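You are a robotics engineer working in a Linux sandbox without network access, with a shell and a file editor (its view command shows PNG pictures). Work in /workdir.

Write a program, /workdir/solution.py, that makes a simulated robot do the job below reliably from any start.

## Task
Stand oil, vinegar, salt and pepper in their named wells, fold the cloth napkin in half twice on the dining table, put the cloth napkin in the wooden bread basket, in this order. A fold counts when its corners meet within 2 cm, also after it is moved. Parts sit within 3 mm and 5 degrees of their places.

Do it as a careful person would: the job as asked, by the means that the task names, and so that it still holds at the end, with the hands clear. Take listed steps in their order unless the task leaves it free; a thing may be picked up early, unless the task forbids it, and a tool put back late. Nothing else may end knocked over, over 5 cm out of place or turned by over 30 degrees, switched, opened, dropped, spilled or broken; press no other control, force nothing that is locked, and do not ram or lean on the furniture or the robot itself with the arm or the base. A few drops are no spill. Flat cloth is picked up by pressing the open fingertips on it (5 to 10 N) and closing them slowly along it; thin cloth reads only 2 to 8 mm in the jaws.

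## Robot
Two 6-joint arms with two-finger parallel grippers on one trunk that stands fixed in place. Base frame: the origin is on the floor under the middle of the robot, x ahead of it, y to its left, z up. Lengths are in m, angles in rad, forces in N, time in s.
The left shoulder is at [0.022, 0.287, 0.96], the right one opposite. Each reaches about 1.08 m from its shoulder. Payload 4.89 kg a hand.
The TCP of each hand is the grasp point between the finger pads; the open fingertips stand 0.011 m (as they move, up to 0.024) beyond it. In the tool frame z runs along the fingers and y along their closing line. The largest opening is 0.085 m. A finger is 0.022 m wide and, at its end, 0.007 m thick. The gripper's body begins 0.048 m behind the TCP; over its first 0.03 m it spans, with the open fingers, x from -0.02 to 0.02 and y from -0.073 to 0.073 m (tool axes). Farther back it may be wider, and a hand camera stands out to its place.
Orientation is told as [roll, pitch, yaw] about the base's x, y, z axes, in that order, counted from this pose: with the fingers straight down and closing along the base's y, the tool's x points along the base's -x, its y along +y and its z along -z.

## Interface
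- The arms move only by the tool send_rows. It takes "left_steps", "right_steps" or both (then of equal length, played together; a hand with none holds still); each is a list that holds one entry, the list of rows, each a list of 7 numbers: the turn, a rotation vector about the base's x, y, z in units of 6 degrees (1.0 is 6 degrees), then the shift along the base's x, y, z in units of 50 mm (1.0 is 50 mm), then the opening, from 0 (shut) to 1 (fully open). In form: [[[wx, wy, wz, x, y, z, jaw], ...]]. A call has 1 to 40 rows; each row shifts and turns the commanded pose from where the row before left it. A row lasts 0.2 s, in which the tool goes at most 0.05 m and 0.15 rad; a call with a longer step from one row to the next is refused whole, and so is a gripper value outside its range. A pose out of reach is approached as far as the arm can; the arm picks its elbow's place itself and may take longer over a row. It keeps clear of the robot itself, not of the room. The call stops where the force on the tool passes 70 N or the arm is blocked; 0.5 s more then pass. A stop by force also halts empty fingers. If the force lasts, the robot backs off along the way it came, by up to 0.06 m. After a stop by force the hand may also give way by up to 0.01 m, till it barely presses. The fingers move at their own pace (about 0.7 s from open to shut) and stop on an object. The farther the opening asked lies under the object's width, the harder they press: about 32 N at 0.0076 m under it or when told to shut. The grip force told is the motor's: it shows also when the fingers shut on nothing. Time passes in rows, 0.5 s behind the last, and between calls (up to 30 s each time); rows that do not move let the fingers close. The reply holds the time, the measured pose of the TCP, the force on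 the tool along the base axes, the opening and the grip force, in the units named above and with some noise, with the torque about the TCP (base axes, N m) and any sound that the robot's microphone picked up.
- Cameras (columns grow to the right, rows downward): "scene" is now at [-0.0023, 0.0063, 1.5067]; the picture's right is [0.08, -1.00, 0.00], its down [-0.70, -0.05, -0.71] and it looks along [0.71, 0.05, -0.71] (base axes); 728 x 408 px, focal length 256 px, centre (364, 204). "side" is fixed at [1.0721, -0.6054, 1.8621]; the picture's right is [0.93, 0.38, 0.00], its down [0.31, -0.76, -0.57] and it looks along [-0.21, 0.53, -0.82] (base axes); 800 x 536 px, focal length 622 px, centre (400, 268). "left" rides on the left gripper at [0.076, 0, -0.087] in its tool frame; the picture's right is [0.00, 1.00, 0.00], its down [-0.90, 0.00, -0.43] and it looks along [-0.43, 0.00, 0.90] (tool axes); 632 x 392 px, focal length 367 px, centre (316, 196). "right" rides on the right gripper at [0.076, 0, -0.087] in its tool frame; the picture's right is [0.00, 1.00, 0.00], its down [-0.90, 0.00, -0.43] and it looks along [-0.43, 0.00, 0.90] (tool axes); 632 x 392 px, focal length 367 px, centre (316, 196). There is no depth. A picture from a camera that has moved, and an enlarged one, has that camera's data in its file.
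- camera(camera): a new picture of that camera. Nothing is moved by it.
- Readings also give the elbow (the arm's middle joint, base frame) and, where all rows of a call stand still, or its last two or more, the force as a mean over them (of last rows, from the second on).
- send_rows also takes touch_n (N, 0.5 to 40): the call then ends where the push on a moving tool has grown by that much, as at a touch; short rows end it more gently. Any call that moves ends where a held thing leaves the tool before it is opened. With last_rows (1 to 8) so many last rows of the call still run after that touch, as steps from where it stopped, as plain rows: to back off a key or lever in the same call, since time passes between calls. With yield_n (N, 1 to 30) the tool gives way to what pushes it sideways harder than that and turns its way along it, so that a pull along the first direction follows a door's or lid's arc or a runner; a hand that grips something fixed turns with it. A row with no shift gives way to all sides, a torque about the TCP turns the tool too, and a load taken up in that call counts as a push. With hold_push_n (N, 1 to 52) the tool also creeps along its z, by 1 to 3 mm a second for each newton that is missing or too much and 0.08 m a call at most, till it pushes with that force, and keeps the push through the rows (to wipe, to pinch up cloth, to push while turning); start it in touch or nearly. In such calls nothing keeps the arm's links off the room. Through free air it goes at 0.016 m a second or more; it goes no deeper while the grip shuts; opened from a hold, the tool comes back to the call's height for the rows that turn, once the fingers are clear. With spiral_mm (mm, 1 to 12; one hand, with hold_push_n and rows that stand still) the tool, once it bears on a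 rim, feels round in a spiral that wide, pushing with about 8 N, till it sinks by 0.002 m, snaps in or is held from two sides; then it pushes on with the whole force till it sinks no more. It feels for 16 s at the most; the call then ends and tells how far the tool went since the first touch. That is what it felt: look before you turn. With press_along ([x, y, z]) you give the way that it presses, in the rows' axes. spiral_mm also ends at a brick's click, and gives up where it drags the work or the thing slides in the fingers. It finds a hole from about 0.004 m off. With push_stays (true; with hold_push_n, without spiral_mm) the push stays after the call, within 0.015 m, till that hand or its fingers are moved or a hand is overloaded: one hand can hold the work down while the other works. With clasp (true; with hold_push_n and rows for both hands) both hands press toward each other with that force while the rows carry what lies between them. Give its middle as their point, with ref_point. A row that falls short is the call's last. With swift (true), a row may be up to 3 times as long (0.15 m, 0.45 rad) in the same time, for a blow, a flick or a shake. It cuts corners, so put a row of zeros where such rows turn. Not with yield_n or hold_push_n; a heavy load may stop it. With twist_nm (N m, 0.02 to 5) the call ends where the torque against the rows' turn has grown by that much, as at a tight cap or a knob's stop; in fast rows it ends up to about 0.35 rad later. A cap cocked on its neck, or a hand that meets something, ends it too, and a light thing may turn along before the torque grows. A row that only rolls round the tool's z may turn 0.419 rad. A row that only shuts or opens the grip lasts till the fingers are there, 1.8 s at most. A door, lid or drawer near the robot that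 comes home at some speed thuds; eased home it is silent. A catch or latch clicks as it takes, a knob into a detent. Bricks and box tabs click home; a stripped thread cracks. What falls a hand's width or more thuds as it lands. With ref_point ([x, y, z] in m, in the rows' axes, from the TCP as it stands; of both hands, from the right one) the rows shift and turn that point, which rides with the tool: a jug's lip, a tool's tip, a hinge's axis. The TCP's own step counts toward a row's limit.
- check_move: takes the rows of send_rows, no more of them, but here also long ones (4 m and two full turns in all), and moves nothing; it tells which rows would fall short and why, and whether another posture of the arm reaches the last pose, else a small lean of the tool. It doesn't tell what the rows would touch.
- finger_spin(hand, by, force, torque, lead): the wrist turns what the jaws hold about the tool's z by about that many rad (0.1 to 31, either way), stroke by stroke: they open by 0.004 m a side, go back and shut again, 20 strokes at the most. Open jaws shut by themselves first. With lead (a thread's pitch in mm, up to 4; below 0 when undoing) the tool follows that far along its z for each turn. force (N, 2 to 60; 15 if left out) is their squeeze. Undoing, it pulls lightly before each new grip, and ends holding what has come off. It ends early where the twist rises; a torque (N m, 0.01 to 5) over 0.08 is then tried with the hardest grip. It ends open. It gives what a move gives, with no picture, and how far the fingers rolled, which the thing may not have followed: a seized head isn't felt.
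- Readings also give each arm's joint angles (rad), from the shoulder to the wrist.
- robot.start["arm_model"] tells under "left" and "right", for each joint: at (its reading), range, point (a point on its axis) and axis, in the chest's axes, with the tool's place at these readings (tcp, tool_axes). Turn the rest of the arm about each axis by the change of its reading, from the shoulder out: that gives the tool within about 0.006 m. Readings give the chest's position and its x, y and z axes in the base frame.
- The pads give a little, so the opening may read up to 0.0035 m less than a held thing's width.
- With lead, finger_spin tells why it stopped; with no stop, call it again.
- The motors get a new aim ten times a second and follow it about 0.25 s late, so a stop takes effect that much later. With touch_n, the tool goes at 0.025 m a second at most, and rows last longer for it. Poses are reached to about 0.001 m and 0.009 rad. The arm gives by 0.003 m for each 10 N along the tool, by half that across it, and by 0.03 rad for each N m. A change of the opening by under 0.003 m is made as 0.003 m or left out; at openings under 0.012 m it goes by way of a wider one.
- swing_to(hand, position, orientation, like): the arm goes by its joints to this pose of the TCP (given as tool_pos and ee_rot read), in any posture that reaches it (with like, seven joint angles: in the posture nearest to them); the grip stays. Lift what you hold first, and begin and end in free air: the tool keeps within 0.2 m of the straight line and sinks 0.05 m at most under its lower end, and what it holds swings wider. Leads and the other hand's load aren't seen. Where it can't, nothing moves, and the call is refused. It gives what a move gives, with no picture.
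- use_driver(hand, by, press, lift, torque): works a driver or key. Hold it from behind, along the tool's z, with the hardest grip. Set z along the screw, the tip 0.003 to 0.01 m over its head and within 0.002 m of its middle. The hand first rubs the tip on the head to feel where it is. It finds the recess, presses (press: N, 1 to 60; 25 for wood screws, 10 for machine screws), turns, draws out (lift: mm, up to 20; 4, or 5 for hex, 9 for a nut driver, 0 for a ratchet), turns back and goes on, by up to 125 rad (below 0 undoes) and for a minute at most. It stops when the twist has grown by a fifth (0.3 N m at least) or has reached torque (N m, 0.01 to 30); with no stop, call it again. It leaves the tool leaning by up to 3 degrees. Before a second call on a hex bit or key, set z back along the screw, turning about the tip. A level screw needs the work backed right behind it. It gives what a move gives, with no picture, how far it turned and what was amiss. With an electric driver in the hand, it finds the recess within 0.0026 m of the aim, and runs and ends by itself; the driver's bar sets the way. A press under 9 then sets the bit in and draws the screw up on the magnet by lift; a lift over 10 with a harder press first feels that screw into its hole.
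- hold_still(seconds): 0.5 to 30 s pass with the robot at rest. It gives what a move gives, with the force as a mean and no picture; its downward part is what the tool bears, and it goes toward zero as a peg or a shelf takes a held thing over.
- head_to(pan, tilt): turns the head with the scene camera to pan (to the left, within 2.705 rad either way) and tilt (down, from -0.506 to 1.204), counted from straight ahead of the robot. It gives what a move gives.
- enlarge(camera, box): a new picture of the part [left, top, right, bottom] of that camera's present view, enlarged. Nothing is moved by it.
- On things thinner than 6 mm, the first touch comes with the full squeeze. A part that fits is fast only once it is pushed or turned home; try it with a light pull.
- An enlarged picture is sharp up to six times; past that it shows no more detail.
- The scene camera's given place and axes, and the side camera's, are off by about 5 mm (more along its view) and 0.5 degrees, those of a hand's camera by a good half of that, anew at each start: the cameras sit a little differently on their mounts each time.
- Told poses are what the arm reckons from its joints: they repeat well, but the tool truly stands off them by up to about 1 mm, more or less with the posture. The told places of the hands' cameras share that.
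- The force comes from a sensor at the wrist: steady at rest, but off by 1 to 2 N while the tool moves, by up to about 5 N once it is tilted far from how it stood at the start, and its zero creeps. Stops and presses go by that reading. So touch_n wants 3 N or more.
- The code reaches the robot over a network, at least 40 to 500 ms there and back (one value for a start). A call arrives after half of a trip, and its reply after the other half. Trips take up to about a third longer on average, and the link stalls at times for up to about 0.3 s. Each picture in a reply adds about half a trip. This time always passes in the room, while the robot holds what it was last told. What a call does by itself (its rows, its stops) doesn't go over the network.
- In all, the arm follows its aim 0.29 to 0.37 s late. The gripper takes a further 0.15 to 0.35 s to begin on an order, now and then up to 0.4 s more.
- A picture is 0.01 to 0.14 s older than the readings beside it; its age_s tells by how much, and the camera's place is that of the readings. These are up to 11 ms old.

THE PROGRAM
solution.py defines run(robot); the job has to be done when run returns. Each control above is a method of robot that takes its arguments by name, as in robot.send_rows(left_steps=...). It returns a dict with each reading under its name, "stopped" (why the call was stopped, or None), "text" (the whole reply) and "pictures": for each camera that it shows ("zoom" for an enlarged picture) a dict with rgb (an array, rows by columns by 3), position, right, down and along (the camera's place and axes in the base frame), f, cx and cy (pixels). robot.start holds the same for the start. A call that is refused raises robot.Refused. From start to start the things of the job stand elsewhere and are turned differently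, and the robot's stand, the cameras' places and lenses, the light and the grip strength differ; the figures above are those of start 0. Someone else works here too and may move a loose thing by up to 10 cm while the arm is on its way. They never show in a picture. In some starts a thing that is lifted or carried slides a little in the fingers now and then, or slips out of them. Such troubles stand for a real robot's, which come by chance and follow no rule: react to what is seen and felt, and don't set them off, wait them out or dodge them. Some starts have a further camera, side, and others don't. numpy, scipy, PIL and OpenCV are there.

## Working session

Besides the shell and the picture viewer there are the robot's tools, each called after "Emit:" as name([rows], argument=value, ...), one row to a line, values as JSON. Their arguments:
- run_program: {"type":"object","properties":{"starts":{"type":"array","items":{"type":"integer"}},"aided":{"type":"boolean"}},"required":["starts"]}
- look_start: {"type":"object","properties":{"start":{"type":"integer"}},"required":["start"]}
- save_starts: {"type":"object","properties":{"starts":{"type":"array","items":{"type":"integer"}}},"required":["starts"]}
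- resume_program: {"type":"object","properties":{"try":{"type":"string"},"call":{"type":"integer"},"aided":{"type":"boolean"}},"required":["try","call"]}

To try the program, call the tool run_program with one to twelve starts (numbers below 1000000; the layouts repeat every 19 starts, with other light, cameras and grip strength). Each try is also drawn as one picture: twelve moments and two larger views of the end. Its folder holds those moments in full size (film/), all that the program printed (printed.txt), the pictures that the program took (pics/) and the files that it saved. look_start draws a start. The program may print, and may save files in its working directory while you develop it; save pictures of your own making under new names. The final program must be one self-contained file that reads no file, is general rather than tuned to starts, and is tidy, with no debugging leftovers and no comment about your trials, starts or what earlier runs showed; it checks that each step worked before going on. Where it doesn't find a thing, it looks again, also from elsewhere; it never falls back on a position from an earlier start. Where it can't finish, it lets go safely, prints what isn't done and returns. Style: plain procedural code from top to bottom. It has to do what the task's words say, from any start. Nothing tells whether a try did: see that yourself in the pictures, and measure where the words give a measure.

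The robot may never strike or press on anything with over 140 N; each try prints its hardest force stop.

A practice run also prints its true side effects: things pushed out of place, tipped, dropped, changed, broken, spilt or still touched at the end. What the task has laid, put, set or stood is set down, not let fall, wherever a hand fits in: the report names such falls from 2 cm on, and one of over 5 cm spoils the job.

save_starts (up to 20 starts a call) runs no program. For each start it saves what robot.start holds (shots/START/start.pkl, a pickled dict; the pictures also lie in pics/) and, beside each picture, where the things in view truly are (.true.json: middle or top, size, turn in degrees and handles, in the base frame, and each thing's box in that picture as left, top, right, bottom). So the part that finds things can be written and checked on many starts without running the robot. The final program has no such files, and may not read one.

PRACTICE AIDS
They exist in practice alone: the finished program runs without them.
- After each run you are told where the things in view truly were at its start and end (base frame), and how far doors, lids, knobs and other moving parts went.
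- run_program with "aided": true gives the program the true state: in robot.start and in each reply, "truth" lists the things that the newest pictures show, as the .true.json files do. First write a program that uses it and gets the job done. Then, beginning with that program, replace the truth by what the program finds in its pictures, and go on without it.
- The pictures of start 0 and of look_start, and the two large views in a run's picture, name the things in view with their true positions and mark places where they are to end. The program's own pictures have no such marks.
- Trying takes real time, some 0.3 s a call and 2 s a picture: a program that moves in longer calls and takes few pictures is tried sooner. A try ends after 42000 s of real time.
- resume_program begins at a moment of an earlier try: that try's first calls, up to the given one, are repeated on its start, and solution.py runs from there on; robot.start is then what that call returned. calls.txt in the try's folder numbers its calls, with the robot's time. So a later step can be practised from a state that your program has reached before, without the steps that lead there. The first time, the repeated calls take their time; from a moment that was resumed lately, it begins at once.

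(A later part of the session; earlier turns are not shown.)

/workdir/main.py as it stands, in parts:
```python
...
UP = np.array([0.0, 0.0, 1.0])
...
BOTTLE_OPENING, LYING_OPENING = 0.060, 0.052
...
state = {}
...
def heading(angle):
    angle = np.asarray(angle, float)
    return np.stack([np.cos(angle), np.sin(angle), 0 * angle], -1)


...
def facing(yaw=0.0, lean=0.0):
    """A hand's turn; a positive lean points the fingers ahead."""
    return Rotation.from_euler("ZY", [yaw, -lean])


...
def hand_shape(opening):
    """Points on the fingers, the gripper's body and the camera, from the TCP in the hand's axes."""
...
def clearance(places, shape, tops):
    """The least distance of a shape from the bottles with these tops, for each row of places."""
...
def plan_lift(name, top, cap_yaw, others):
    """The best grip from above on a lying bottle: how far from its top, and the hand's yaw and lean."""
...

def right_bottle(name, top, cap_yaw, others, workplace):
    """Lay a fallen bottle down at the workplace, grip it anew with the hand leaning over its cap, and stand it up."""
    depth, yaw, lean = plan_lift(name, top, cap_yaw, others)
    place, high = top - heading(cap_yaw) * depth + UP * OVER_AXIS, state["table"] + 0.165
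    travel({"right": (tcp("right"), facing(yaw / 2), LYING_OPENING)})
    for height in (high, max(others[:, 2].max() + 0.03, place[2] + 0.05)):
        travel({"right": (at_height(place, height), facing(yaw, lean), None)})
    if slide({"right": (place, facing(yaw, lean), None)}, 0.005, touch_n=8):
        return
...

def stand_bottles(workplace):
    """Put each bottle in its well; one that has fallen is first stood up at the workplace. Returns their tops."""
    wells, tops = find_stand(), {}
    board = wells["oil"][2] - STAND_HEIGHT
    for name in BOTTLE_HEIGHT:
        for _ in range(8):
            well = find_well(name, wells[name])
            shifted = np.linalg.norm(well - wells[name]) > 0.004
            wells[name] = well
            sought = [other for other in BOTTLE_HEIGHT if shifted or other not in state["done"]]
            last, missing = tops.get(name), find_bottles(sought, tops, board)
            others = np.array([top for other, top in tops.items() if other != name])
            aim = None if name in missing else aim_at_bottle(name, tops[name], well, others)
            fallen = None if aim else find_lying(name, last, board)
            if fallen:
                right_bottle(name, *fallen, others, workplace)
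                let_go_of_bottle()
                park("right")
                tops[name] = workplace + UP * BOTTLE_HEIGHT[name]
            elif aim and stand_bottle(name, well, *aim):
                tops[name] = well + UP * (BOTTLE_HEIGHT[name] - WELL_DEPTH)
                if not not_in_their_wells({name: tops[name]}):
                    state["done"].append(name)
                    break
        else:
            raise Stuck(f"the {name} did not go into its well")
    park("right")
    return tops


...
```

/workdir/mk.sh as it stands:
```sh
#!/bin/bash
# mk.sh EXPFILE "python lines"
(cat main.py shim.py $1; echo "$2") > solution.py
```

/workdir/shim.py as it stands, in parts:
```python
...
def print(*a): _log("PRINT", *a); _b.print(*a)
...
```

Emit:
resume_program(try="018_start512", call=99, aided=true)

```text
start 512: the program ran to its end; ended at 171 s after 22 calls; force stops 0; side effects: none; picture: runs/033_start512/film.png
truly, at the start (base frame, m): oil cruet middle [0.925, -0.285, 0.816], turned 0.0 degrees; vinegar cruet middle [0.85, -0.195, 0.816], turned 0.0 degrees; salt cellar middle [0.925, -0.195, 0.803], turned 0.0 degrees; pepper pot middle [0.85, -0.285, 0.803], turned 0.0 degrees; cloth napkin middle [0.821, 0.051, 0.751], its own corners [[0.686, -0.125, 0.751], [0.985, -0.085, 0.751], [0.952, 0.217, 0.751], [0.651, 0.177, 0.751]], 100% lying open; dining table top [1.0, 0.05, 0.75], turned 0.0 degrees; wooden bread basket top [0.755, 0.343, 0.754], turned -97.0 degrees; cruet stand middle [0.72, -0.24, 0.779], turned -90.0 degrees; cruet board middle [0.8, -0.24, 0.758], turned -90.0 degrees; wooden bread basket middle [0.755, 0.343, 0.77], turned -97.0 degrees
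truly, at the end (base frame, m): oil cruet middle [0.762, -0.204, 0.824], turned 0.0 degrees; vinegar cruet middle [0.762, -0.276, 0.824], turned 0.0 degrees; salt cellar middle [0.893, -0.29, 0.786], turned -20.0 degrees; pepper pot middle [0.85, -0.285, 0.803], turned 0.0 degrees; cloth napkin middle [0.821, 0.051, 0.751], its own corners [[0.686, -0.125, 0.751], [0.985, -0.085, 0.751], [0.952, 0.217, 0.751], [0.651, 0.177, 0.751]], 100% lying open; dining table top [1.0, 0.05, 0.75], turned 0.0 degrees; wooden bread basket top [0.755, 0.343, 0.754], turned -97.0 degrees; cruet board middle [0.8, -0.24, 0.758], turned -90.0 degrees; cruet stand middle [0.72, -0.24, 0.779], turned -90.0 degrees; wooden bread basket middle [0.755, 0.343, 0.77], turned -97.0 degrees
```

```bash
cd /workdir && cut -c1-260 runs/033_start512/log.txt; ls runs/033_start512/pics | tr '\n' ' '
```

```text
 135.7 #2 w322 find_well salt -> [0.6924,-0.2031,0.7921]
 151.9 #14 w358 find_bottles  -> (salt)
 155.2 #16 w375  see_lying  -> (0.4109, [0.88,-0.324,0.7861], -1.9225)
 170.4 #22 w426  see_lying  -> (0.3958, [0.8807,-0.3253,0.7841], -1.8850)
 170.4 #22 w426 find_lying salt -> ([0.8807,-0.3253,0.7841], -1.8850)
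   TRUE salt {'centre': [0.893, -0.29, 0.786], 'size': [0.04, 0.04, 0.075], 'yaw': -20.0, 'tilt': 90, 'foot_top_z': [0.761, 0.811]}
EXC Traceback (most recent call last):
  File "solution.py", line 1217, in run
    _run(_Robot(robot))
    ~~~~^^^^^^^^^^^^^^^
  File "solution.py", line 1237, in _run
    try: stand_bottles(np.array([.73, .046, .7516]))
         ~~~~~~~~~~~~~^^^^^^^^^^^^^^^^^^^^^^^^^^^^^^
  File "<string>", line 16, in stand_bottles
  File "solution.py", line 1174, in g
    try: r = f(*a, **k)
             ~^^^^^^^^^
  File "solution.py", line 811, in right_bottle
    depth, yaw, lean = plan_lift(name, top, cap_yaw, others)
                       ~~~~~~~~~^^^^^^^^^^^^^^^^^^^^^^^^^^^^
  File "solution.py", line 1174, in g
    try: r = f(*a, **k)
             ~^^^^^^^^^
  File "solution.py", line 801, in plan_lift
    room = clearance(place, rotation.apply(hand_shape(LYING_OPENING)), others)
  File "solution.py", line 647, in clearance
    return np.maximum(aside, -depth).min((-3, -2, -1))
           ~~~~~~~~~~~~~~~~~~~~~~~~~~~~~^^^^^^^^^^^^^^
    return umr_minimum(a, axis, None, out, keepdims, initial, where)
numpy.exceptions.AxisError: axis -3 is out of bounds for array of dimension 2

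END wall 426 cpu 9
124_right.json 124_right.png 126_right.json 126_right.png 128_right.json 128_right.png 131_right.json 131_right.png 133_right.json 133_right.png 135_right.json 135_right.png 138_right.json 138_right.png 140_right.json 140_right.png 143_right.json 143_right.png 145_right.json 145_right.png 147_right.json 147_right.png 
```

```bash
cd /workdir && sed -i 's/room = clearance(place, rotation.apply(hand_shape(LYING_OPENING)), others)/room = clearance(place[None], rotation.apply(hand_shape(LYING_OPENING)), others)/' main.py && cat > t_l6.py <<'E'
from main import *
state.update(table=.7505,shoulder={"right":np.array([.06,-.42,.96])})
O=np.array([[.7625,-.2037,.873],[.7625,-.2755,.873],[.85,-.285,.84]])
for top,yaw,o in (([.8807,-.3253,.7841],-1.885,O),([.793,-.163,.786],3.0,O),([.975,-.312,.786],-.2,O[:2])):
    top=np.array(top); d,y,l=plan_lift('salt',top,yaw,o); p=top-heading(yaw)*d+UP*.007
    print(d,y,l,clearance(p[None],facing(y,l).apply(hand_shape(LYING_OPENING)),o))
E
python3 t_l6.py; ./mk.sh expl.py "_K=512"
```

```text
0.06600000000000003 1.256592653589793 -5.551115123125783e-17 0.004274906460873491
0.06600000000000003 -0.14159265358979337 -0.30000000000000004 0.01165728920690241
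0.04600000000000001 -0.2 -5.551115123125783e-17 0.05083616052013489
```

Emit:
resume_program(try="018_start512", call=99, aided=true)

```text
start 512: the program ran to its end; ended at 264 s after 72 calls; force stops 0; side effects: none; picture: runs/034_start512/film.png
truly, at the start (base frame, m): oil cruet middle [0.925, -0.285, 0.816], turned 0.0 degrees; vinegar cruet middle [0.85, -0.195, 0.816], turned 0.0 degrees; salt cellar middle [0.925, -0.195, 0.803], turned 0.0 degrees; pepper pot middle [0.85, -0.285, 0.803], turned 0.0 degrees; cloth napkin middle [0.821, 0.051, 0.751], its own corners [[0.686, -0.125, 0.751], [0.985, -0.085, 0.751], [0.952, 0.217, 0.751], [0.651, 0.177, 0.751]], 100% lying open; dining table top [1.0, 0.05, 0.75], turned 0.0 degrees; wooden bread basket top [0.755, 0.343, 0.754], turned -97.0 degrees; cruet stand middle [0.72, -0.24, 0.779], turned -90.0 degrees; cruet board middle [0.8, -0.24, 0.758], turned -90.0 degrees; wooden bread basket middle [0.755, 0.343, 0.77], turned -97.0 degrees
truly, at the end (base frame, m): oil cruet middle [0.762, -0.204, 0.824], turned 0.0 degrees; vinegar cruet middle [0.762, -0.276, 0.824], turned 0.0 degrees; salt cellar middle [0.692, -0.204, 0.811], turned 63.0 degrees; pepper pot middle [0.85, -0.285, 0.803], turned 0.0 degrees; cloth napkin middle [0.821, 0.051, 0.751], its own corners [[0.685, -0.125, 0.751], [0.985, -0.085, 0.751], [0.952, 0.217, 0.751], [0.651, 0.177, 0.751]], 100% lying open; dining table top [1.0, 0.05, 0.75], turned 0.0 degrees; wooden bread basket top [0.755, 0.343, 0.754], turned -97.0 degrees; wooden bread basket middle [0.755, 0.343, 0.77], turned -97.0 degrees; cruet stand middle [0.72, -0.24, 0.779], turned -90.0 degrees; cruet board middle [0.8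, -0.24, 0.758], turned -90.0 degrees
truly, parts that move: green mailer right front ear turns from 90 (shut) to 0 (open) degrees: -0 at the start, -0 to -0 on the way, -0 at the end; green mailer front wall turns from 90 (shut) to 0 (open) degrees: 0 at the start, 0 to 0 on the way, 0 at the end
['oil', 'vinegar', 'salt']
```

```bash
cd /workdir; cut -c1-220 runs/034_start512/log.txt
```

```text
 135.7 #2 w16 find_well salt -> [0.6924,-0.2031,0.7921]
 146.2 #10 w63 find_bottles  -> ()
 146.2 #10 w63 plan_carry  -> (-0.7854, 0.0000, [[0.8719,-0.3016,0.8501],[0.8065,-0.357,0.8501],[0.7347,-0.3175,0.8501],[0.6924,-0.2031,0.8501]])
 150.2 #12 w80 measure_bottle salt -> None
   TRUE salt {'centre': [0.893, -0.29, 0.786], 'size': [0.04, 0.04, 0.075], 'yaw': -20.0, 'tilt': 90, 'foot_top_z': [0.761, 0.811]}
 152.4 #14 w95  see_lying  -> (0.4333, [0.885,-0.33,0.7705], -1.8850)
 168.4 #20 w177  see_lying  -> (0.4075, [0.8794,-0.3238,0.7881], -1.8850)
 168.4 #20 w177 find_lying salt -> ([0.8794,-0.3238,0.7881], -1.8850)
   TRUE salt {'centre': [0.893, -0.29, 0.786], 'size': [0.04, 0.04, 0.075], 'yaw': -20.0, 'tilt': 90, 'foot_top_z': [0.761, 0.811]}
 168.4 #20 w177  plan_lift salt -> (0.0660, 1.2566, -0.0000)
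 186.5 #26 w273  carry_bottle  -> True
 189.3 #27 w291  carry_bottle  -> True
 192.1 #28 w309  carry_bottle  -> True
 194.3 #29 w320  carry_bottle  -> True
 196.2 #30    stopped: stopped in row 6 (right hand): the force on the tool changed by as much as was asked; the commanded pose now l [('right', [0.716, 0.0674, 0.7798], [0.5, -0.1, 1.2])]
 196.2 #30 w361  lower_bottle  -> None
 203.7 #34 w439  carry_bottle  -> True
 209.8 #36 w493  carry_bottle  -> True
 211.8 #37    stopped: stopped in row 7 (right hand): the force on the tool changed by as much as was asked; the commanded pose now l [('right', [0.7304, 0.0466, 0.7845], [0.3, -0.2, 1.7])]
 211.8 #37 w521  lower_bottle  -> None
 211.8 #37 w521 right_bottle salt -> None
   TRUE salt {'centre': [0.736, 0.038, 0.788], 'size': [0.04, 0.04, 0.075], 'yaw': 62.0, 'tilt': 0, 'foot_top_z': [0.751, 0.826]}
 222.3 #42 w592 find_well salt -> [0.6921,-0.2033,0.7921]
 224.3 #44 w604 find_bottles  -> ()
 224.3 #44 w605 plan_carry  -> (0.0000, 0.0000, [[0.7368,0.0375,0.8501],[0.7368,0.0375,0.8501],[0.7122,-0.095,0.8501],[0.6921,-0.2033,0.8501]])
 232.8 #48 w647 measure_bottle salt -> [0.7371,0.0384,0.8235]
   TRUE salt {'centre': [0.737, 0.038, 0.788], 'size': [0.04, 0.04, 0.075], 'yaw': 61.0, 'tilt': 0, 'foot_top_z': [0.75, 0.826]}
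 232.8 #48 w647 plan_carry  -> (0.0000, 0.0000, [[0.7371,0.0384,0.8501],[0.7371,0.0384,0.8501],[0.7123,-0.0945,0.8501],[0.6921,-0.2033,0.8501]])
 247.0 #61 w725  grip_bottle salt -> [-0.0006,-0.0,-0.0479]
 250.6 #63 w755  carry_bottle  -> True
 257.0 #67    stopped: stopped in row 9 (right hand): the force on the tool changed by as much as was asked; the commanded pose now l [('right', [0.6929, -0.2036, 0.8266], [0.1, 0.4, 0.5])]
 257.0 #67 w800   lower_bottle  -> None
 257.0 #67 w800  seat_bottle  -> True
 260.1 #69 w817 stand_bottle salt -> True
   TRUE salt {'centre': [0.692, -0.204, 0.811], 'size': [0.04, 0.04, 0.075], 'yaw': 63.0, 'tilt': 0, 'foot_top_z': [0.774, 0.849]}
 262.0 #71 w828 not_in_their_wells  -> ()
PRINT ['oil', 'vinegar', 'salt']
END wall 839 cpu 12
```

View /workdir/runs/034_start512/film.png

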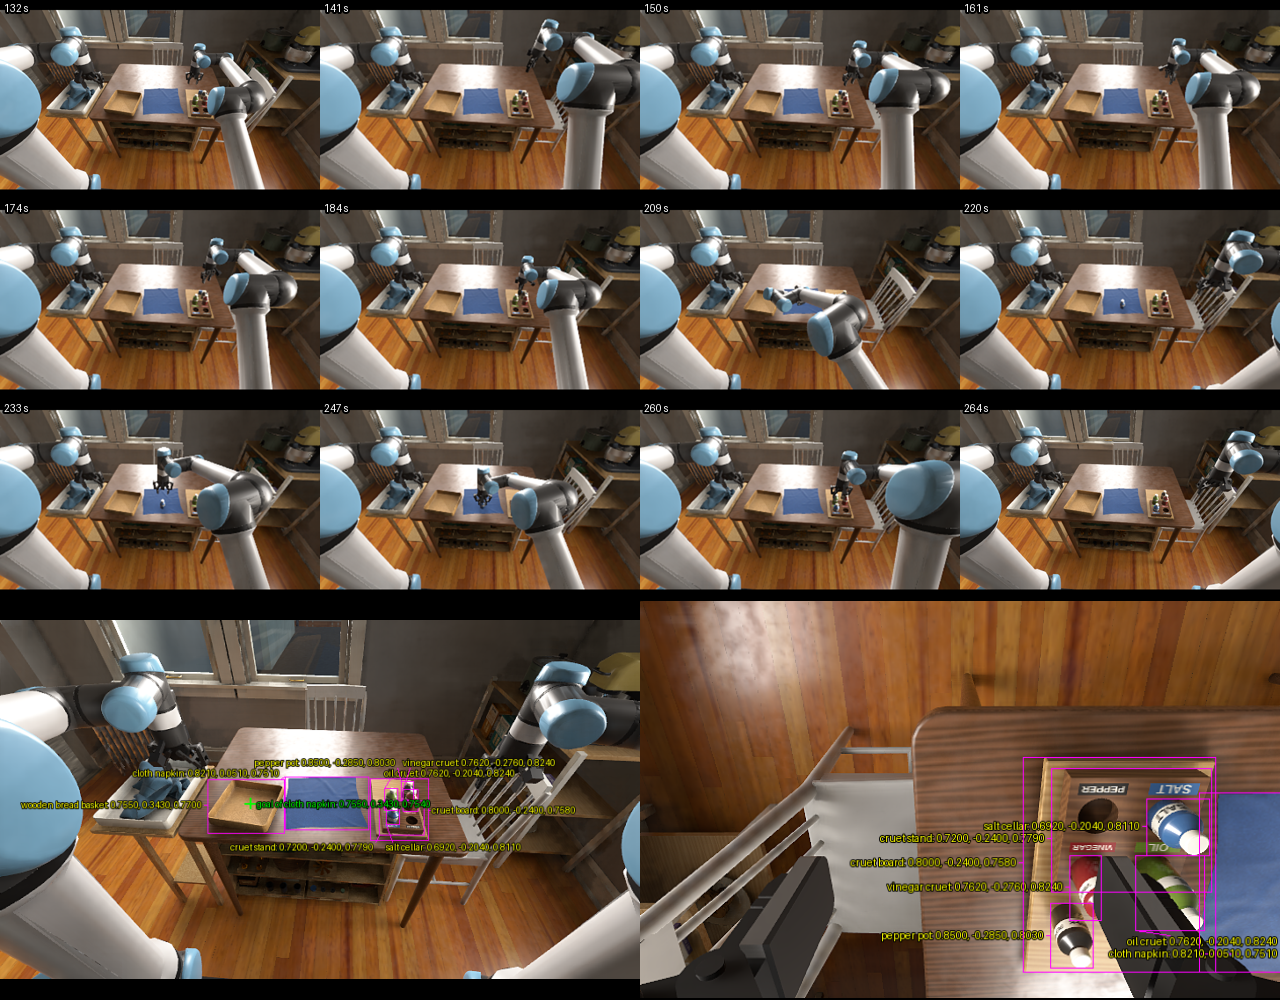

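```bash
cd /workdir && ./mk.sh expl.py "_K=2"
```

```text
(no output)
```

Emit:
resume_program(try="012_start2", call=103, aided=true)

```text
start 2: the program ran to its end; ended at 273 s after 73 calls; force stops 0; side effects: none; picture: runs/035_start2/film.png
truly, at the start (base frame, m): oil cruet middle [0.925, -0.285, 0.816], turned 0.0 degrees; vinegar cruet middle [0.85, -0.195, 0.816], turned 0.0 degrees; salt cellar middle [0.925, -0.195, 0.803], turned 0.0 degrees; pepper pot middle [0.85, -0.285, 0.803], turned 0.0 degrees; cloth napkin middle [0.821, 0.051, 0.751], its own corners [[0.686, -0.125, 0.751], [0.985, -0.085, 0.751], [0.952, 0.217, 0.751], [0.651, 0.177, 0.751]], 100% lying open; dining table top [1.0, 0.05, 0.75], turned 0.0 degrees; wooden bread basket top [0.8, 0.367, 0.754], turned -72.0 degrees; cruet stand middle [0.72, -0.24, 0.779], turned -90.0 degrees; cruet board middle [0.8, -0.24, 0.758], turned -90.0 degrees
truly, at the end (base frame, m): oil cruet middle [0.762, -0.204, 0.824], turned 3.0 degrees; vinegar cruet middle [0.762, -0.276, 0.824], turned 0.0 degrees; salt cellar middle [0.692, -0.204, 0.811], turned 0.0 degrees; pepper pot middle [0.692, -0.275, 0.811], turned 135.0 degrees; cloth napkin middle [0.821, 0.051, 0.751], its own corners [[0.685, -0.125, 0.751], [0.985, -0.085, 0.751], [0.952, 0.217, 0.751], [0.651, 0.177, 0.751]], 100% lying open; dining table top [1.0, 0.05, 0.75], turned 0.0 degrees; wooden bread basket top [0.8, 0.367, 0.754], turned -72.0 degrees; cruet stand middle [0.72, -0.24, 0.779], turned -90.0 degrees; wooden bread basket middle [0.8, 0.367, 0.77], turned -72.0 degrees; cruet board middle [0.8, -0.24, 0.758], turned -90.0 degrees
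truly, parts that move: green mailer right front ear turns from 90 (shut) to 0 (open) degrees: -0 at the start, -0 to -0 on the way, -0 at the end
['oil', 'vinegar', 'salt', 'pepper']
```

```bash
cd /workdir; cut -c1-200 runs/035_start2/log.txt | grep -v "carry_bottle\|plan_carry" | head -30; cat rs.py
```

```text
 146.2 #2 w498 find_well pepper -> [0.6933,-0.2758,0.7939]
 153.7 #8 w521 find_bottles  -> ()
 159.8 #12 w544 measure_bottle pepper -> None
   TRUE pepper {'centre': [0.938, -0.305, 0.786], 'size': [0.04, 0.04, 0.075], 'yaw': 79.0, 'tilt': 90, 'foot_top_z': [0.761, 0.811]}
 161.8 #14 w556  see_lying  -> (0.7883, [0.978,-0.313,0.7879], -0.2094)
 177.9 #20 w598  see_lying  -> (0.8792, [0.9748,-0.3123,0.7899], -0.2094)
 177.9 #20 w598 find_lying pepper -> ([0.9748,-0.3123,0.7899], -0.2094)
   TRUE pepper {'centre': [0.938, -0.305, 0.786], 'size': [0.04, 0.04, 0.075], 'yaw': 79.0, 'tilt': 90, 'foot_top_z': [0.761, 0.811]}
 177.9 #20 w598  plan_lift pepper -> (0.0460, -0.2094, -0.0000)
 205.5 #30    stopped: stopped in row 6 (right hand): the force on the tool changed by as much as was asked; the commanded pose now l [('right', [0.734, 0.0413, 0.7816], [-1.8, -0.7, 0.5])]
 205.5 #30 w709  lower_bottle  -> None
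 221.2 #37    stopped: stopped in row 6 (right hand): the force on the tool changed by as much as was asked; the commanded pose now l [('right', [0.73, 0.0462, 0.7871], [-0.5, 0.2, -0.9])]
 221.2 #37 w783  lower_bottle  -> None
 221.2 #37 w783 right_bottle pepper -> None
   TRUE pepper {'centre': [0.724, 0.054, 0.788], 'size': [0.04, 0.04, 0.075], 'yaw': 133.0, 'tilt': 1, 'foot_top_z': [0.75, 0.826]}
 230.9 #42 w811 find_well pepper -> [0.6932,-0.2757,0.7939]
 233.8 #44 w819 find_bottles  -> ()
 240.8 #48 w839 measure_bottle pepper -> [0.725,0.0542,0.8262]
   TRUE pepper {'centre': [0.724, 0.054, 0.788], 'size': [0.04, 0.04, 0.075], 'yaw': 134.0, 'tilt': 0, 'foot_top_z': [0.75, 0.826]}
 253.7 #61 w880  grip_bottle pepper -> [0.0001,-0.0,-0.048]
 266.1 #68    stopped: stopped in row 9 (right hand): the force on the tool changed by as much as was asked; the commanded pose now l [('right', [0.6931, -0.2751, 0.8234], [-0.2, -0.2, 0.9])]
 266.1 #68 w931   lower_bottle  -> None
 266.1 #68 w931  seat_bottle  -> True
 268.8 #70 w938 stand_bottle pepper -> True
   TRUE pepper {'centre': [0.692, -0.275, 0.811], 'size': [0.04, 0.04, 0.075], 'yaw': 135.0, 'tilt': 0, 'foot_top_z': [0.774, 0.849]}
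 270.5 #72 w944 not_in_their_wells  -> ()
PRINT ['oil', 'vinegar', 'salt', 'pepper']
END wall 950 cpu 15
"""rs.py RUN... : one line per start"""
import sys,glob,re,numpy as np
def parse(d):
    L=open(d+'/log.txt').read().split('\n'); r={'start':int(d.split('start')[1]),'gap':{},'w':[], 'par':None,'yaw':{}}
    for i,l in enumerate(L):
        if l.startswith('PAR'): r['par']=eval(l[4:])
        if l.startswith('GAP'):
            r['gap'][l.split()[1]]=(np.array(eval(l.split(' C ')[1])),float(re.search(r'top (\S+)',l)[1]))
        if l.startswith('   widths'): r['w'].append(L[i-1].split()[3][0]+'/'.join('%.1f'%(1000*float(x)) for x in re.findall(r"', (\S+),",l)))
        m=re.search(r'measure_strip .*\], (\S+)\)',l)
        if m: r['yaw']['1']=r['yaw']['2']=float(m[1])
        m=re.search(r'find_basket .*\], (\S+)\)',l)
        if m: r['yaw']['3']=float(m[1])
    r['tries']=sum(' stand_bottle ' in l for l in L); r['low']=sum('lower_bottle' in l for l in L); r['moved']=sum('MOVED' in l for l in L)
    r['slip']=sum('carry_bottle  -> False' in a and 'grip_bottle' in b+c and 'None' not in b+c for a,b,c in zip(L[2:],L[1:],L) if 'carry_bottle' not in b)
    r['push']=sum('push_basket_off' in l for l in L)
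    r['end']=' '.join(l[6:] for l in L if l.startswith('PRINT'))[:70]+(' EXC' if any(l.startswith('EXC') for l in L) else '')
    r['wall']=[l.split()[2] for l in L if l.startswith('END')]
    return r
def uv(r,k):
    c,top=r['gap'][k]; y=r['yaw'][k]; q=c[:,:2]@np.array([[np.cos(y),-np.sin(y)],[np.sin(y),np.cos(y)]])*1000
    return q,top
if __name__=='__main__':
  for run in sys.argv[1:]:
    for d in sorted(glob.glob(f'runs/{run}_*'),key=lambda d:int(d.split('start')[1])):
        r=parse(d); s=f"{r['start']:4d} t{r['tries']}l{r['low']}m{r['moved']}s{r['slip']}p{r['push']}"
        if '1' in r['gap']:
            q,top=uv(r,'1'); s+=' |1 %d,%d %d,%d ^%d'%(*(q[0]-q[1]).round(),*(q[3]-q[2]).round(),round(top*1000)-750)
        for k in '23':
            if k in r['gap']:
                q,top=uv(r,k); s+=' |%s '%k+' '.join('%d,%d'%tuple((q[i]-q[1]).round()) for i in (0,3,2))+' ^%d M%d'%(round(top*1000)-750,round(max(np.linalg.norm(a-b) for a in q for b in q)))
        print(s,'|',' '.join(r['w']),'|',r['end'].replace('All done.','OK'),*r['wall'])
```

```bash
cd /workdir && python3 - <<'E'
s=open('main.py').read()
a=s.index('def right_bottle('); b=s.index('def stand_bottles(')
print(s[a:b][:10])
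E
echo "" > exp0.py; ./mk.sh exp0.py ""; python3 -c "import solution"; cp main.py my/main_036.py
```

```text
def right_
```

Emit:
run_program(starts=[1007,1008,1009,1010,1011,1012,1013,1014,1015,1016,1017,1023], aided=true)

```text
start 1007: the program ran to its end; ended at 290 s after 198 calls; force stops 0; side effects: none; picture: runs/036_start1007/film.png
truly, at the start (base frame, m): oil cruet middle [0.925, -0.285, 0.816], turned 0.0 degrees; vinegar cruet middle [0.85, -0.195, 0.816], turned 0.0 degrees; salt cellar middle [0.925, -0.195, 0.803], turned 0.0 degrees; pepper pot middle [0.85, -0.285, 0.803], turned 0.0 degrees; cloth napkin middle [0.821, 0.051, 0.751], its own corners [[0.686, -0.125, 0.751], [0.985, -0.085, 0.751], [0.952, 0.217, 0.751], [0.651, 0.177, 0.751]], 100% lying open; dining table top [1.0, 0.05, 0.75], turned 0.0 degrees; wooden bread basket top [0.824, 0.378, 0.754], turned -54.0 degrees; cruet stand middle [0.72, -0.24, 0.779], turned -90.0 degrees; cruet board middle [0.8, -0.24, 0.758], turned -90.0 degrees; wooden bread basket middle [0.824, 0.378, 0.77], turned -54.0 degrees
truly, at the end (base frame, m): oil cruet middle [0.762, -0.204, 0.824], turned 0.0 degrees; vinegar cruet middle [0.762, -0.276, 0.824], turned 0.0 degrees; salt cellar middle [0.693, -0.204, 0.811], turned 0.0 degrees; pepper pot middle [0.693, -0.275, 0.811], turned 0.0 degrees; cloth napkin middle [0.828, 0.372, 0.758], its own corners [[0.933, 0.345, 0.756], [0.927, 0.348, 0.76], [0.932, 0.352, 0.755], [0.928, 0.351, 0.756]], 26% lying open; dining table top [1.0, 0.05, 0.75], turned 0.0 degrees; wooden bread basket top [0.824, 0.378, 0.754], turned -54.0 degrees; cruet stand middle [0.72, -0.24, 0.779], turned -90.0 degrees; wooden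 bread basket middle [0.824, 0.378, 0.77], turned -54.0 degrees; cruet board middle [0.8, -0.24, 0.758], turned -90.0 degrees
truly, parts that move: green mailer right front ear turns from 90 (shut) to 0 (open) degrees: -0 at the start, -0 to -0 on the way, -0 at the end; green mailer front wall turns from 90 (shut) to 0 (open) degrees: 0 at the start, 0 to 0 on the way, 0 at the end; green mailer left front ear turns from 90 (shut) to 0 (open) degrees: -0 at the start, -0 to -0 on the way, -0 at the end
All done.

start 1008: the program ran to its end; ended at 292 s after 199 calls; force stops 0; side effects: none; picture: runs/036_start1008/film.png
truly, at the start (base frame, m): oil cruet middle [0.925, -0.285, 0.816], turned 0.0 degrees; vinegar cruet middle [0.85, -0.195, 0.816], turned 0.0 degrees; salt cellar middle [0.925, -0.195, 0.803], turned 0.0 degrees; pepper pot middle [0.85, -0.285, 0.803], turned 0.0 degrees; cloth napkin middle [0.821, 0.051, 0.751], its own corners [[0.686, -0.125, 0.751], [0.985, -0.085, 0.751], [0.952, 0.217, 0.751], [0.651, 0.177, 0.751]], 100% lying open; dining table top [1.0, 0.05, 0.75], turned 0.0 degrees; wooden bread basket top [0.828, 0.387, 0.754], turned -104.0 degrees; cruet stand middle [0.72, -0.24, 0.779], turned -90.0 degrees; cruet board middle [0.8, -0.24, 0.758], turned -90.0 degrees
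truly, at the end (base frame, m): oil cruet middle [0.762, -0.204, 0.824], turned 0.0 degrees; vinegar cruet middle [0.762, -0.275, 0.824], turned 0.0 degrees; salt cellar middle [0.692, -0.203, 0.811], turned 0.0 degrees; pepper pot middle [0.692, -0.277, 0.811], turned 0.0 degrees; cloth napkin middle [0.83, 0.376, 0.758], its own corners [[0.883, 0.283, 0.755], [0.88, 0.293, 0.76], [0.876, 0.278, 0.756], [0.884, 0.29, 0.755]], 26% lying open; dining table top [1.0, 0.05, 0.75], turned 0.0 degrees; wooden bread basket top [0.828, 0.387, 0.754], turned -104.0 degrees; cruet stand middle [0.72, -0.24, 0.779], turned -90.0 degrees; wooden bread basket middle [0.828, 0.387, 0.77], turned -104.0 degrees; cruet board middle [0.8, -0.24, 0.758], turned -90.0 degrees
truly, parts that move: green mailer right front ear turns from 90 (shut) to 0 (open) degrees: -0 at the start, -0 to -0 on the way, -0 at the end; green mailer front wall turns from 90 (shut) to 0 (open) degrees: 0 at the start, 0 to 0 on the way, 0 at the end; green mailer left front ear turns from 90 (shut) to 0 (open) degrees: -0 at the start, -0 to -0 on the way, -0 at the end
All done.

start 1009: the program ran to its end; ended at 386 s after 203 calls; force stops 0; side effects: none; picture: runs/036_start1009/film.png
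truly, at the start (base frame, m): oil cruet middle [0.925, -0.285, 0.816], turned 0.0 degrees; vinegar cruet middle [0.85, -0.195, 0.816], turned 0.0 degrees; salt cellar middle [0.925, -0.195, 0.803], turned 0.0 degrees; pepper pot middle [0.85, -0.285, 0.803], turned 0.0 degrees; cloth napkin middle [0.821, 0.051, 0.751], its own corners [[0.686, -0.125, 0.751], [0.985, -0.085, 0.751], [0.952, 0.217, 0.751], [0.651, 0.177, 0.751]], 100% lying open; dining table top [1.0, 0.05, 0.75], turned 0.0 degrees; wooden bread basket top [0.8, 0.367, 0.754], turned -72.0 degrees; cruet stand middle [0.72, -0.24, 0.779], turned -90.0 degrees
truly, at the end (base frame, m): oil cruet middle [0.762, -0.204, 0.824], turned -1.0 degrees; vinegar cruet middle [0.761, -0.276, 0.824], turned 0.0 degrees; salt cellar middle [0.692, -0.204, 0.811], turned 0.0 degrees; pepper pot middle [0.692, -0.276, 0.811], turned 0.0 degrees; cloth napkin middle [0.802, 0.359, 0.758], its own corners [[0.897, 0.304, 0.755], [0.891, 0.306, 0.76], [0.888, 0.302, 0.755], [0.883, 0.303, 0.756]], 25% lying open; dining table top [1.0, 0.05, 0.75], turned 0.0 degrees; wooden bread basket top [0.8, 0.367, 0.754], turned -72.0 degrees; cruet stand middle [0.72, -0.24, 0.779], turned -90.0 degrees; wooden bread basket middle [0.8, 0.367, 0.77], turned -72.0 degrees; cruet board middle [0.8, -0.24, 0.758], turned -90.0 degrees
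truly, parts that move: green mailer right front ear turns from 90 (shut) to 0 (open) degrees: -0 at the start, -0 to -0 on the way, -0 at the end; green mailer front wall turns from 90 (shut) to 0 (open) degrees: 0 at the start, 0 to 0 on the way, 0 at the end; green mailer left front ear turns from 90 (shut) to 0 (open) degrees: -0 at the start, -0 to -0 on the way, -0 at the end
All done.

start 1010: the program ran to its end; ended at 330 s after 225 calls; force stops 0; side effects: none; picture: runs/036_start1010/film.png
truly, at the start (base frame, m): oil cruet middle [0.925, -0.285, 0.816], turned 0.0 degrees; vinegar cruet middle [0.85, -0.195, 0.816], turned 0.0 degrees; salt cellar middle [0.925, -0.195, 0.803], turned 0.0 degrees; pepper pot middle [0.85, -0.285, 0.803], turned 0.0 degrees; cloth napkin middle [0.821, 0.051, 0.751], its own corners [[0.686, -0.125, 0.751], [0.985, -0.085, 0.751], [0.952, 0.217, 0.751], [0.651, 0.177, 0.751]], 100% lying open; dining table top [1.0, 0.05, 0.75], turned 0.0 degrees; wooden bread basket top [0.808, 0.389, 0.754], turned -73.0 degrees; cruet stand middle [0.72, -0.24, 0.779], turned -90.0 degrees; cruet board middle [0.8, -0.24, 0.758], turned -90.0 degrees
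truly, at the end (base frame, m): oil cruet middle [0.762, -0.204, 0.824], turned -3.0 degrees; vinegar cruet middle [0.762, -0.276, 0.824], turned 0.0 degrees; salt cellar middle [0.692, -0.205, 0.811], turned 0.0 degrees; pepper pot middle [0.692, -0.277, 0.811], turned 1.0 degrees; cloth napkin middle [0.81, 0.376, 0.757], its own corners [[0.907, 0.324, 0.755], [0.903, 0.33, 0.76], [0.894, 0.316, 0.755], [0.899, 0.327, 0.755]], 26% lying open; dining table top [1.0, 0.05, 0.75], turned 0.0 degrees; wooden bread basket top [0.808, 0.389, 0.754], turned -73.0 degrees; cruet stand middle [0.72, -0.24, 0.779], turned -90.0 degrees; wooden bread basket middle [0.808, 0.389, 0.77], turned -73.0 degrees; cruet board middle [0.8, -0.24, 0.758], turned -90.0 degrees
truly, parts that move: green mailer right front ear turns from 90 (shut) to 0 (open) degrees: -0 at the start, -0 to -0 on the way, -0 at the end; green mailer front wall turns from 90 (shut) to 0 (open) degrees: 0 at the start, 0 to 0 on the way, 0 at the end; green mailer left front ear turns from 90 (shut) to 0 (open) degrees: -0 at the start, -0 to -0 on the way, -0 at the end
All done.

start 1011: the program ran to its end; ended at 408 s after 252 calls; force stops 0; side effects: none; picture: runs/036_start1011/film.png
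truly, at the start (base frame, m): oil cruet middle [0.925, -0.285, 0.816], turned 0.0 degrees; vinegar cruet middle [0.85, -0.195, 0.816], turned 0.0 degrees; salt cellar middle [0.925, -0.195, 0.803], turned 0.0 degrees; pepper pot middle [0.85, -0.285, 0.803], turned 0.0 degrees; cloth napkin middle [0.821, 0.051, 0.751], its own corners [[0.686, -0.125, 0.751], [0.985, -0.085, 0.751], [0.952, 0.217, 0.751], [0.651, 0.177, 0.751]], 100% lying open; dining table top [1.0, 0.05, 0.75], turned 0.0 degrees; wooden bread basket top [0.771, 0.339, 0.754], turned -75.0 degrees; cruet stand middle [0.72, -0.24, 0.779], turned -90.0 degrees
truly, at the end (base frame, m): oil cruet middle [0.762, -0.205, 0.824], turned 0.0 degrees; vinegar cruet middle [0.762, -0.277, 0.824], turned 0.0 degrees; salt cellar middle [0.692, -0.205, 0.811], turned -6.0 degrees; pepper pot middle [0.692, -0.276, 0.811], turned 0.0 degrees; cloth napkin middle [0.78, 0.322, 0.758], its own corners [[0.872, 0.266, 0.757], [0.868, 0.274, 0.76], [0.873, 0.264, 0.757], [0.87, 0.279, 0.756]], 26% lying open; dining table top [1.0, 0.05, 0.75], turned 0.0 degrees; wooden bread basket top [0.771, 0.339, 0.754], turned -75.0 degrees; cruet stand middle [0.72, -0.24, 0.779], turned -90.0 degrees; wooden bread basket middle [0.771, 0.339, 0.77], turned -75.0 degrees; cruet board middle [0.8, -0.24, 0.758], turned -90.0 degrees
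truly, parts that move: green mailer right front ear turns from 90 (shut) to 0 (open) degrees: -0 at the start, -0 to -0 on the way, -0 at the end; green mailer front wall turns from 90 (shut) to 0 (open) degrees: 0 at the start, 0 to 0 on the way, 0 at the end; green mailer left front ear turns from 90 (shut) to 0 (open) degrees: -0 at the start, -0 to -0 on the way, -0 at the end
All done.

start 1012: the program ran to its end; ended at 295 s after 199 calls; force stops 0; side effects: none; picture: runs/036_start1012/film.png
truly, at the start (base frame, m): oil cruet middle [0.925, -0.285, 0.816], turned 0.0 degrees; vinegar cruet middle [0.85, -0.195, 0.816], turned 0.0 degrees; salt cellar middle [0.925, -0.195, 0.803], turned 0.0 degrees; pepper pot middle [0.85, -0.285, 0.803], turned 0.0 degrees; cloth napkin middle [0.821, 0.051, 0.751], its own corners [[0.686, -0.125, 0.751], [0.985, -0.085, 0.751], [0.952, 0.217, 0.751], [0.651, 0.177, 0.751]], 100% lying open; dining table top [1.0, 0.05, 0.75], turned 0.0 degrees; wooden bread basket top [0.789, 0.403, 0.754], turned -66.0 degrees; cruet stand middle [0.72, -0.24, 0.779], turned -90.0 degrees; cruet board middle [0.8, -0.24, 0.758], turned -90.0 degrees
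truly, at the end (base frame, m): oil cruet middle [0.762, -0.205, 0.824], turned -4.0 degrees; vinegar cruet middle [0.761, -0.277, 0.824], turned 0.0 degrees; salt cellar middle [0.692, -0.205, 0.811], turned 0.0 degrees; pepper pot middle [0.692, -0.276, 0.811], turned 1.0 degrees; cloth napkin middle [0.787, 0.392, 0.758], its own corners [[0.89, 0.349, 0.755], [0.884, 0.351, 0.759], [0.878, 0.349, 0.755], [0.873, 0.346, 0.756]], 25% lying open; dining table top [1.0, 0.05, 0.75], turned 0.0 degrees; wooden bread basket top [0.789, 0.403, 0.754], turned -66.0 degrees; cruet stand middle [0.72, -0.24, 0.779], turned -90.0 degrees; wooden bread basket middle [0.789, 0.403, 0.77], turned -66.0 degrees; cruet board middle [0.8, -0.24, 0.758], turned -90.0 degrees
truly, parts that move: green mailer right front ear turns from 90 (shut) to 0 (open) degrees: -0 at the start, -0 to -0 on the way, -0 at the end; green mailer front wall turns from 90 (shut) to 0 (open) degrees: 0 at the start, 0 to 0 on the way, 0 at the end; green mailer left front ear turns from 90 (shut) to 0 (open) degrees: -0 at the start, -0 to -0 on the way, -0 at the end
All done.

start 1013: the program ran to its end; ended at 335 s after 219 calls; force stops 0; side effects: none; picture: runs/036_start1013/film.png
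truly, at the start (base frame, m): oil cruet middle [0.925, -0.285, 0.816], turned 0.0 degrees; vinegar cruet middle [0.85, -0.195, 0.816], turned 0.0 degrees; salt cellar middle [0.925, -0.195, 0.803], turned 0.0 degrees; pepper pot middle [0.85, -0.285, 0.803], turned 0.0 degrees; cloth napkin middle [0.821, 0.051, 0.751], its own corners [[0.686, -0.125, 0.751], [0.985, -0.085, 0.751], [0.951, 0.217, 0.751], [0.651, 0.177, 0.751]], 100% lying open; dining table top [1.0, 0.05, 0.75], turned 0.0 degrees; wooden bread basket top [0.793, 0.338, 0.754], turned -101.0 degrees; cruet stand middle [0.72, -0.24, 0.779], turned -90.0 degrees; cruet board middle [0.8, -0.24, 0.758], turned -90.0 degrees
truly, at the end (base frame, m): oil cruet middle [0.762, -0.204, 0.824], turned 0.0 degrees; vinegar cruet middle [0.762, -0.276, 0.824], turned 0.0 degrees; salt cellar middle [0.692, -0.204, 0.811], turned 0.0 degrees; pepper pot middle [0.692, -0.276, 0.811], turned 1.0 degrees; cloth napkin middle [0.798, 0.365, 0.757], its own corners [[0.864, 0.276, 0.755], [0.86, 0.283, 0.759], [0.855, 0.282, 0.755], [0.854, 0.281, 0.755]], 25% lying open; dining table top [1.0, 0.05, 0.75], turned 0.0 degrees; wooden bread basket top [0.799, 0.373, 0.754], turned -100.0 degrees; cruet stand middle [0.72, -0.24, 0.779], turned -90.0 degrees; wooden bread basket middle [0.799, 0.373, 0.77], turned -100.0 degrees; cruet board middle [0.8, -0.24, 0.758], turned -90.0 degrees
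truly, parts that move: green mailer left front ear turns from 90 (shut) to 0 (open) degrees: -0 at the start, -0 to -0 on the way, -0 at the end; green mailer front wall turns from 90 (shut) to 0 (open) degrees: 0 at the start, 0 to 0 on the way, 0 at the end; green mailer right front ear turns from 90 (shut) to 0 (open) degrees: -0 at the start, -0 to -0 on the way, -0 at the end
All done.

start 1014: the program ran to its end; ended at 314 s after 210 calls; force stops 0; side effects: none; picture: runs/036_start1014/film.png
truly, at the start (base frame, m): oil cruet middle [0.925, -0.285, 0.816], turned 0.0 degrees; vinegar cruet middle [0.85, -0.195, 0.816], turned 0.0 degrees; salt cellar middle [0.925, -0.195, 0.803], turned 0.0 degrees; pepper pot middle [0.85, -0.285, 0.803], turned 0.0 degrees; cloth napkin middle [0.821, 0.051, 0.751], its own corners [[0.686, -0.125, 0.751], [0.985, -0.085, 0.751], [0.952, 0.217, 0.751], [0.651, 0.177, 0.751]], 100% lying open; dining table top [1.0, 0.05, 0.75], turned 0.0 degrees; wooden bread basket top [0.778, 0.388, 0.754], turned -64.0 degrees; cruet stand middle [0.72, -0.24, 0.779], turned -90.0 degrees; cruet board middle [0.8, -0.24, 0.758], turned -90.0 degrees
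truly, at the end (base frame, m): oil cruet middle [0.762, -0.205, 0.824], turned 0.0 degrees; vinegar cruet middle [0.762, -0.275, 0.824], turned -1.0 degrees; salt cellar middle [0.692, -0.204, 0.811], turned -5.0 degrees; pepper pot middle [0.692, -0.276, 0.811], turned 1.0 degrees; cloth napkin middle [0.78, 0.382, 0.758], its own corners [[0.883, 0.343, 0.755], [0.877, 0.346, 0.759], [0.871, 0.335, 0.755], [0.873, 0.343, 0.755]], 26% lying open; dining table top [1.0, 0.05, 0.75], turned 0.0 degrees; wooden bread basket top [0.778, 0.388, 0.754], turned -64.0 degrees; wooden bread basket middle [0.778, 0.388, 0.77], turned -64.0 degrees; cruet stand middle [0.72, -0.24, 0.779], turned -90.0 degrees; cruet board middle [0.8, -0.24, 0.758], turned -90.0 degrees
truly, parts that move: green mailer right front ear turns from 90 (shut) to 0 (open) degrees: -0 at the start, -0 to -0 on the way, -0 at the end; green mailer front wall turns from 90 (shut) to 0 (open) degrees: 0 at the start, 0 to 0 on the way, 0 at the end; green mailer left front ear turns from 90 (shut) to 0 (open) degrees: -0 at the start, -0 to -0 on the way, -0 at the end
All done.

start 1015: the program ran to its end; ended at 355 s after 243 calls; force stops 0; side effects: none; picture: runs/036_start1015/film.png
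truly, at the start (base frame, m): oil cruet middle [0.925, -0.285, 0.816], turned 0.0 degrees; vinegar cruet middle [0.85, -0.195, 0.816], turned 0.0 degrees; salt cellar middle [0.925, -0.195, 0.803], turned 0.0 degrees; pepper pot middle [0.85, -0.285, 0.803], turned 0.0 degrees; cloth napkin middle [0.821, 0.051, 0.751], its own corners [[0.686, -0.125, 0.751], [0.985, -0.085, 0.751], [0.952, 0.217, 0.751], [0.651, 0.177, 0.751]], 100% lying open; dining table top [1.0, 0.05, 0.75], turned 0.0 degrees; wooden bread basket top [0.781, 0.388, 0.754], turned -119.0 degrees; cruet stand middle [0.72, -0.24, 0.779], turned -90.0 degrees; cruet board middle [0.8, -0.24, 0.758], turned -90.0 degrees; wooden bread basket middle [0.781, 0.388, 0.77], turned -119.0 degrees
truly, at the end (base frame, m): oil cruet middle [0.762, -0.204, 0.824], turned 0.0 degrees; vinegar cruet middle [0.761, -0.276, 0.824], turned 0.0 degrees; salt cellar middle [0.692, -0.204, 0.811], turned 7.0 degrees; pepper pot middle [0.692, -0.276, 0.811], turned -4.0 degrees; cloth napkin middle [0.782, 0.383, 0.76], its own corners [[0.807, 0.278, 0.755], [0.809, 0.284, 0.761], [0.802, 0.281, 0.755], [0.807, 0.286, 0.755]], 24% lying open; dining table top [1.0, 0.05, 0.75], turned 0.0 degrees; wooden bread basket top [0.781, 0.388, 0.754], turned -119.0 degrees; wooden bread basket middle [0.781, 0.388, 0.77], turned -119.0 degrees; cruet stand middle [0.72, -0.24, 0.779], turned -90.0 degrees; cruet board middle [0.8, -0.24, 0.758], turned -90.0 degrees
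truly, parts that move: green mailer right front ear turns from 90 (shut) to 0 (open) degrees: -0 at the start, -0 to -0 on the way, -0 at the end; green mailer front wall turns from 90 (shut) to 0 (open) degrees: 0 at the start, 0 to 0 on the way, 0 at the end; green mailer left front ear turns from 90 (shut) to 0 (open) degrees: -0 at the start, -0 to -0 on the way, -0 at the end
All done.

start 1016: the program ran to its end; ended at 614 s after 297 calls; force stops 0; side effects: none; picture: runs/036_start1016/film.png
truly, at the start (base frame, m): oil cruet middle [0.925, -0.285, 0.816], turned 0.0 degrees; vinegar cruet middle [0.85, -0.195, 0.816], turned 0.0 degrees; salt cellar middle [0.925, -0.195, 0.803], turned 0.0 degrees; pepper pot middle [0.85, -0.285, 0.803], turned 0.0 degrees; cloth napkin middle [0.821, 0.051, 0.751], its own corners [[0.686, -0.125, 0.751], [0.985, -0.085, 0.751], [0.952, 0.217, 0.751], [0.651, 0.177, 0.751]], 100% lying open; dining table top [1.0, 0.05, 0.75], turned 0.0 degrees; wooden bread basket top [0.773, 0.377, 0.754], turned -112.0 degrees; cruet stand middle [0.72, -0.24, 0.779], turned -90.0 degrees; cruet board middle [0.8, -0.24, 0.758], turned -90.0 degrees
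truly, at the end (base frame, m): oil cruet middle [0.762, -0.205, 0.824], turned 0.0 degrees; vinegar cruet middle [0.762, -0.276, 0.824], turned 0.0 degrees; salt cellar middle [0.692, -0.204, 0.811], turned 44.0 degrees; pepper pot middle [0.693, -0.277, 0.811], turned 0.0 degrees; cloth napkin middle [0.773, 0.373, 0.758], its own corners [[0.809, 0.27, 0.756], [0.808, 0.277, 0.76], [0.805, 0.274, 0.755], [0.805, 0.279, 0.756]], 25% lying open; dining table top [1.0, 0.05, 0.75], turned 0.0 degrees; wooden bread basket top [0.773, 0.377, 0.754], turned -112.0 degrees; wooden bread basket middle [0.773, 0.377, 0.77], turned -112.0 degrees; cruet stand middle [0.72, -0.24, 0.779], turned -90.0 degrees; cruet board middle [0.8, -0.24, 0.758], turned -90.0 degrees
truly, parts that move: green mailer right front ear turns from 90 (shut) to 0 (open) degrees: -0 at the start, -0 to -0 on the way, -0 at the end; green mailer front wall turns from 90 (shut) to 0 (open) degrees: 0 at the start, 0 to 0 on the way, 0 at the end; green mailer left front ear turns from 90 (shut) to 0 (open) degrees: -0 at the start, -0 to -0 on the way, -0 at the end
All done.

start 1017: the program ran to its end; ended at 340 s after 199 calls; force stops 0; side effects: none; picture: runs/036_start1017/film.png
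truly, at the start (base frame, m): oil cruet middle [0.925, -0.285, 0.816], turned 0.0 degrees; vinegar cruet middle [0.85, -0.195, 0.816], turned 0.0 degrees; salt cellar middle [0.925, -0.195, 0.803], turned 0.0 degrees; pepper pot middle [0.85, -0.285, 0.803], turned 0.0 degrees; cloth napkin middle [0.821, 0.051, 0.751], its own corners [[0.686, -0.125, 0.751], [0.985, -0.085, 0.751], [0.952, 0.217, 0.751], [0.651, 0.177, 0.751]], 100% lying open; dining table top [1.0, 0.05, 0.75], turned 0.0 degrees; wooden bread basket top [0.746, 0.381, 0.754], turned -83.0 degrees; cruet stand middle [0.72, -0.24, 0.779], turned -90.0 degrees; cruet board middle [0.8, -0.24, 0.758], turned -90.0 degrees
truly, at the end (base frame, m): oil cruet middle [0.762, -0.205, 0.824], turned 1.0 degrees; vinegar cruet middle [0.762, -0.277, 0.824], turned 0.0 degrees; salt cellar middle [0.693, -0.205, 0.811], turned 0.0 degrees; pepper pot middle [0.693, -0.277, 0.811], turned 0.0 degrees; cloth napkin middle [0.747, 0.371, 0.758], its own corners [[0.83, 0.299, 0.755], [0.828, 0.305, 0.756], [0.804, 0.304, 0.756], [0.824, 0.311, 0.754]], 25% lying open; dining table top [1.0, 0.05, 0.75], turned 0.0 degrees; wooden bread basket top [0.746, 0.381, 0.754], turned -83.0 degrees; wooden bread basket middle [0.746, 0.381, 0.77], turned -83.0 degrees; cruet stand middle [0.72, -0.24, 0.779], turned -90.0 degrees; cruet board middle [0.8, -0.24, 0.758], turned -90.0 degrees
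truly, parts that move: green mailer right front ear turns from 90 (shut) to 0 (open) degrees: -0 at the start, -0 to -0 on the way, -0 at the end; green mailer front wall turns from 90 (shut) to 0 (open) degrees: 0 at the start, 0 to 0 on the way, 0 at the end; green mailer left front ear turns from 90 (shut) to 0 (open) degrees: -0 at the start, -0 to -0 on the way, -0 at the end
All done.

start 1023: the program ran to its end; ended at 363 s after 227 calls; force stops 0; side effects: none; picture: runs/036_start1023/film.png
truly, at the start (base frame, m): oil cruet middle [0.925, -0.285, 0.816], turned 0.0 degrees; vinegar cruet middle [0.85, -0.195, 0.816], turned 0.0 degrees; salt cellar middle [0.925, -0.195, 0.803], turned 0.0 degrees; pepper pot middle [0.85, -0.285, 0.803], turned 0.0 degrees; cloth napkin middle [0.821, 0.051, 0.751], its own corners [[0.686, -0.125, 0.751], [0.985, -0.085, 0.751], [0.951, 0.217, 0.751], [0.651, 0.177, 0.751]], 100% lying open; dining table top [1.0, 0.05, 0.75], turned 0.0 degrees; wooden bread basket top [0.787, 0.354, 0.754], turned -113.0 degrees; cruet stand middle [0.72, -0.24, 0.779], turned -90.0 degrees
truly, at the end (base frame, m): oil cruet middle [0.762, -0.204, 0.824], turned 0.0 degrees; vinegar cruet middle [0.762, -0.276, 0.824], turned 0.0 degrees; salt cellar middle [0.692, -0.203, 0.811], turned 1.0 degrees; pepper pot middle [0.692, -0.276, 0.811], turned 0.0 degrees; cloth napkin middle [0.795, 0.36, 0.758], its own corners [[0.845, 0.264, 0.755], [0.844, 0.271, 0.76], [0.835, 0.259, 0.756], [0.843, 0.273, 0.756]], 26% lying open; dining table top [1.0, 0.05, 0.75], turned 0.0 degrees; wooden bread basket top [0.793, 0.376, 0.754], turned -112.0 degrees; cruet stand middle [0.72, -0.24, 0.779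], turned -90.0 degrees; wooden bread basket middle [0.793, 0.376, 0.77], turned -112.0 degrees; cruet board middle [0.8, -0.24, 0.758], turned -90.0 degrees
truly, parts that move: green mailer left front ear turns from 90 (shut) to 0 (open) degrees: -0 at the start, -0 to -0 on the way, -0 at the end; green mailer front wall turns from 90 (shut) to 0 (open) degrees: 0 at the start, 0 to 0 on the way, 0 at the end; green mailer right front ear turns from 90 (shut) to 0 (open) degrees: -0 at the start, -0 to -0 on the way, -0 at the end
All done.
```

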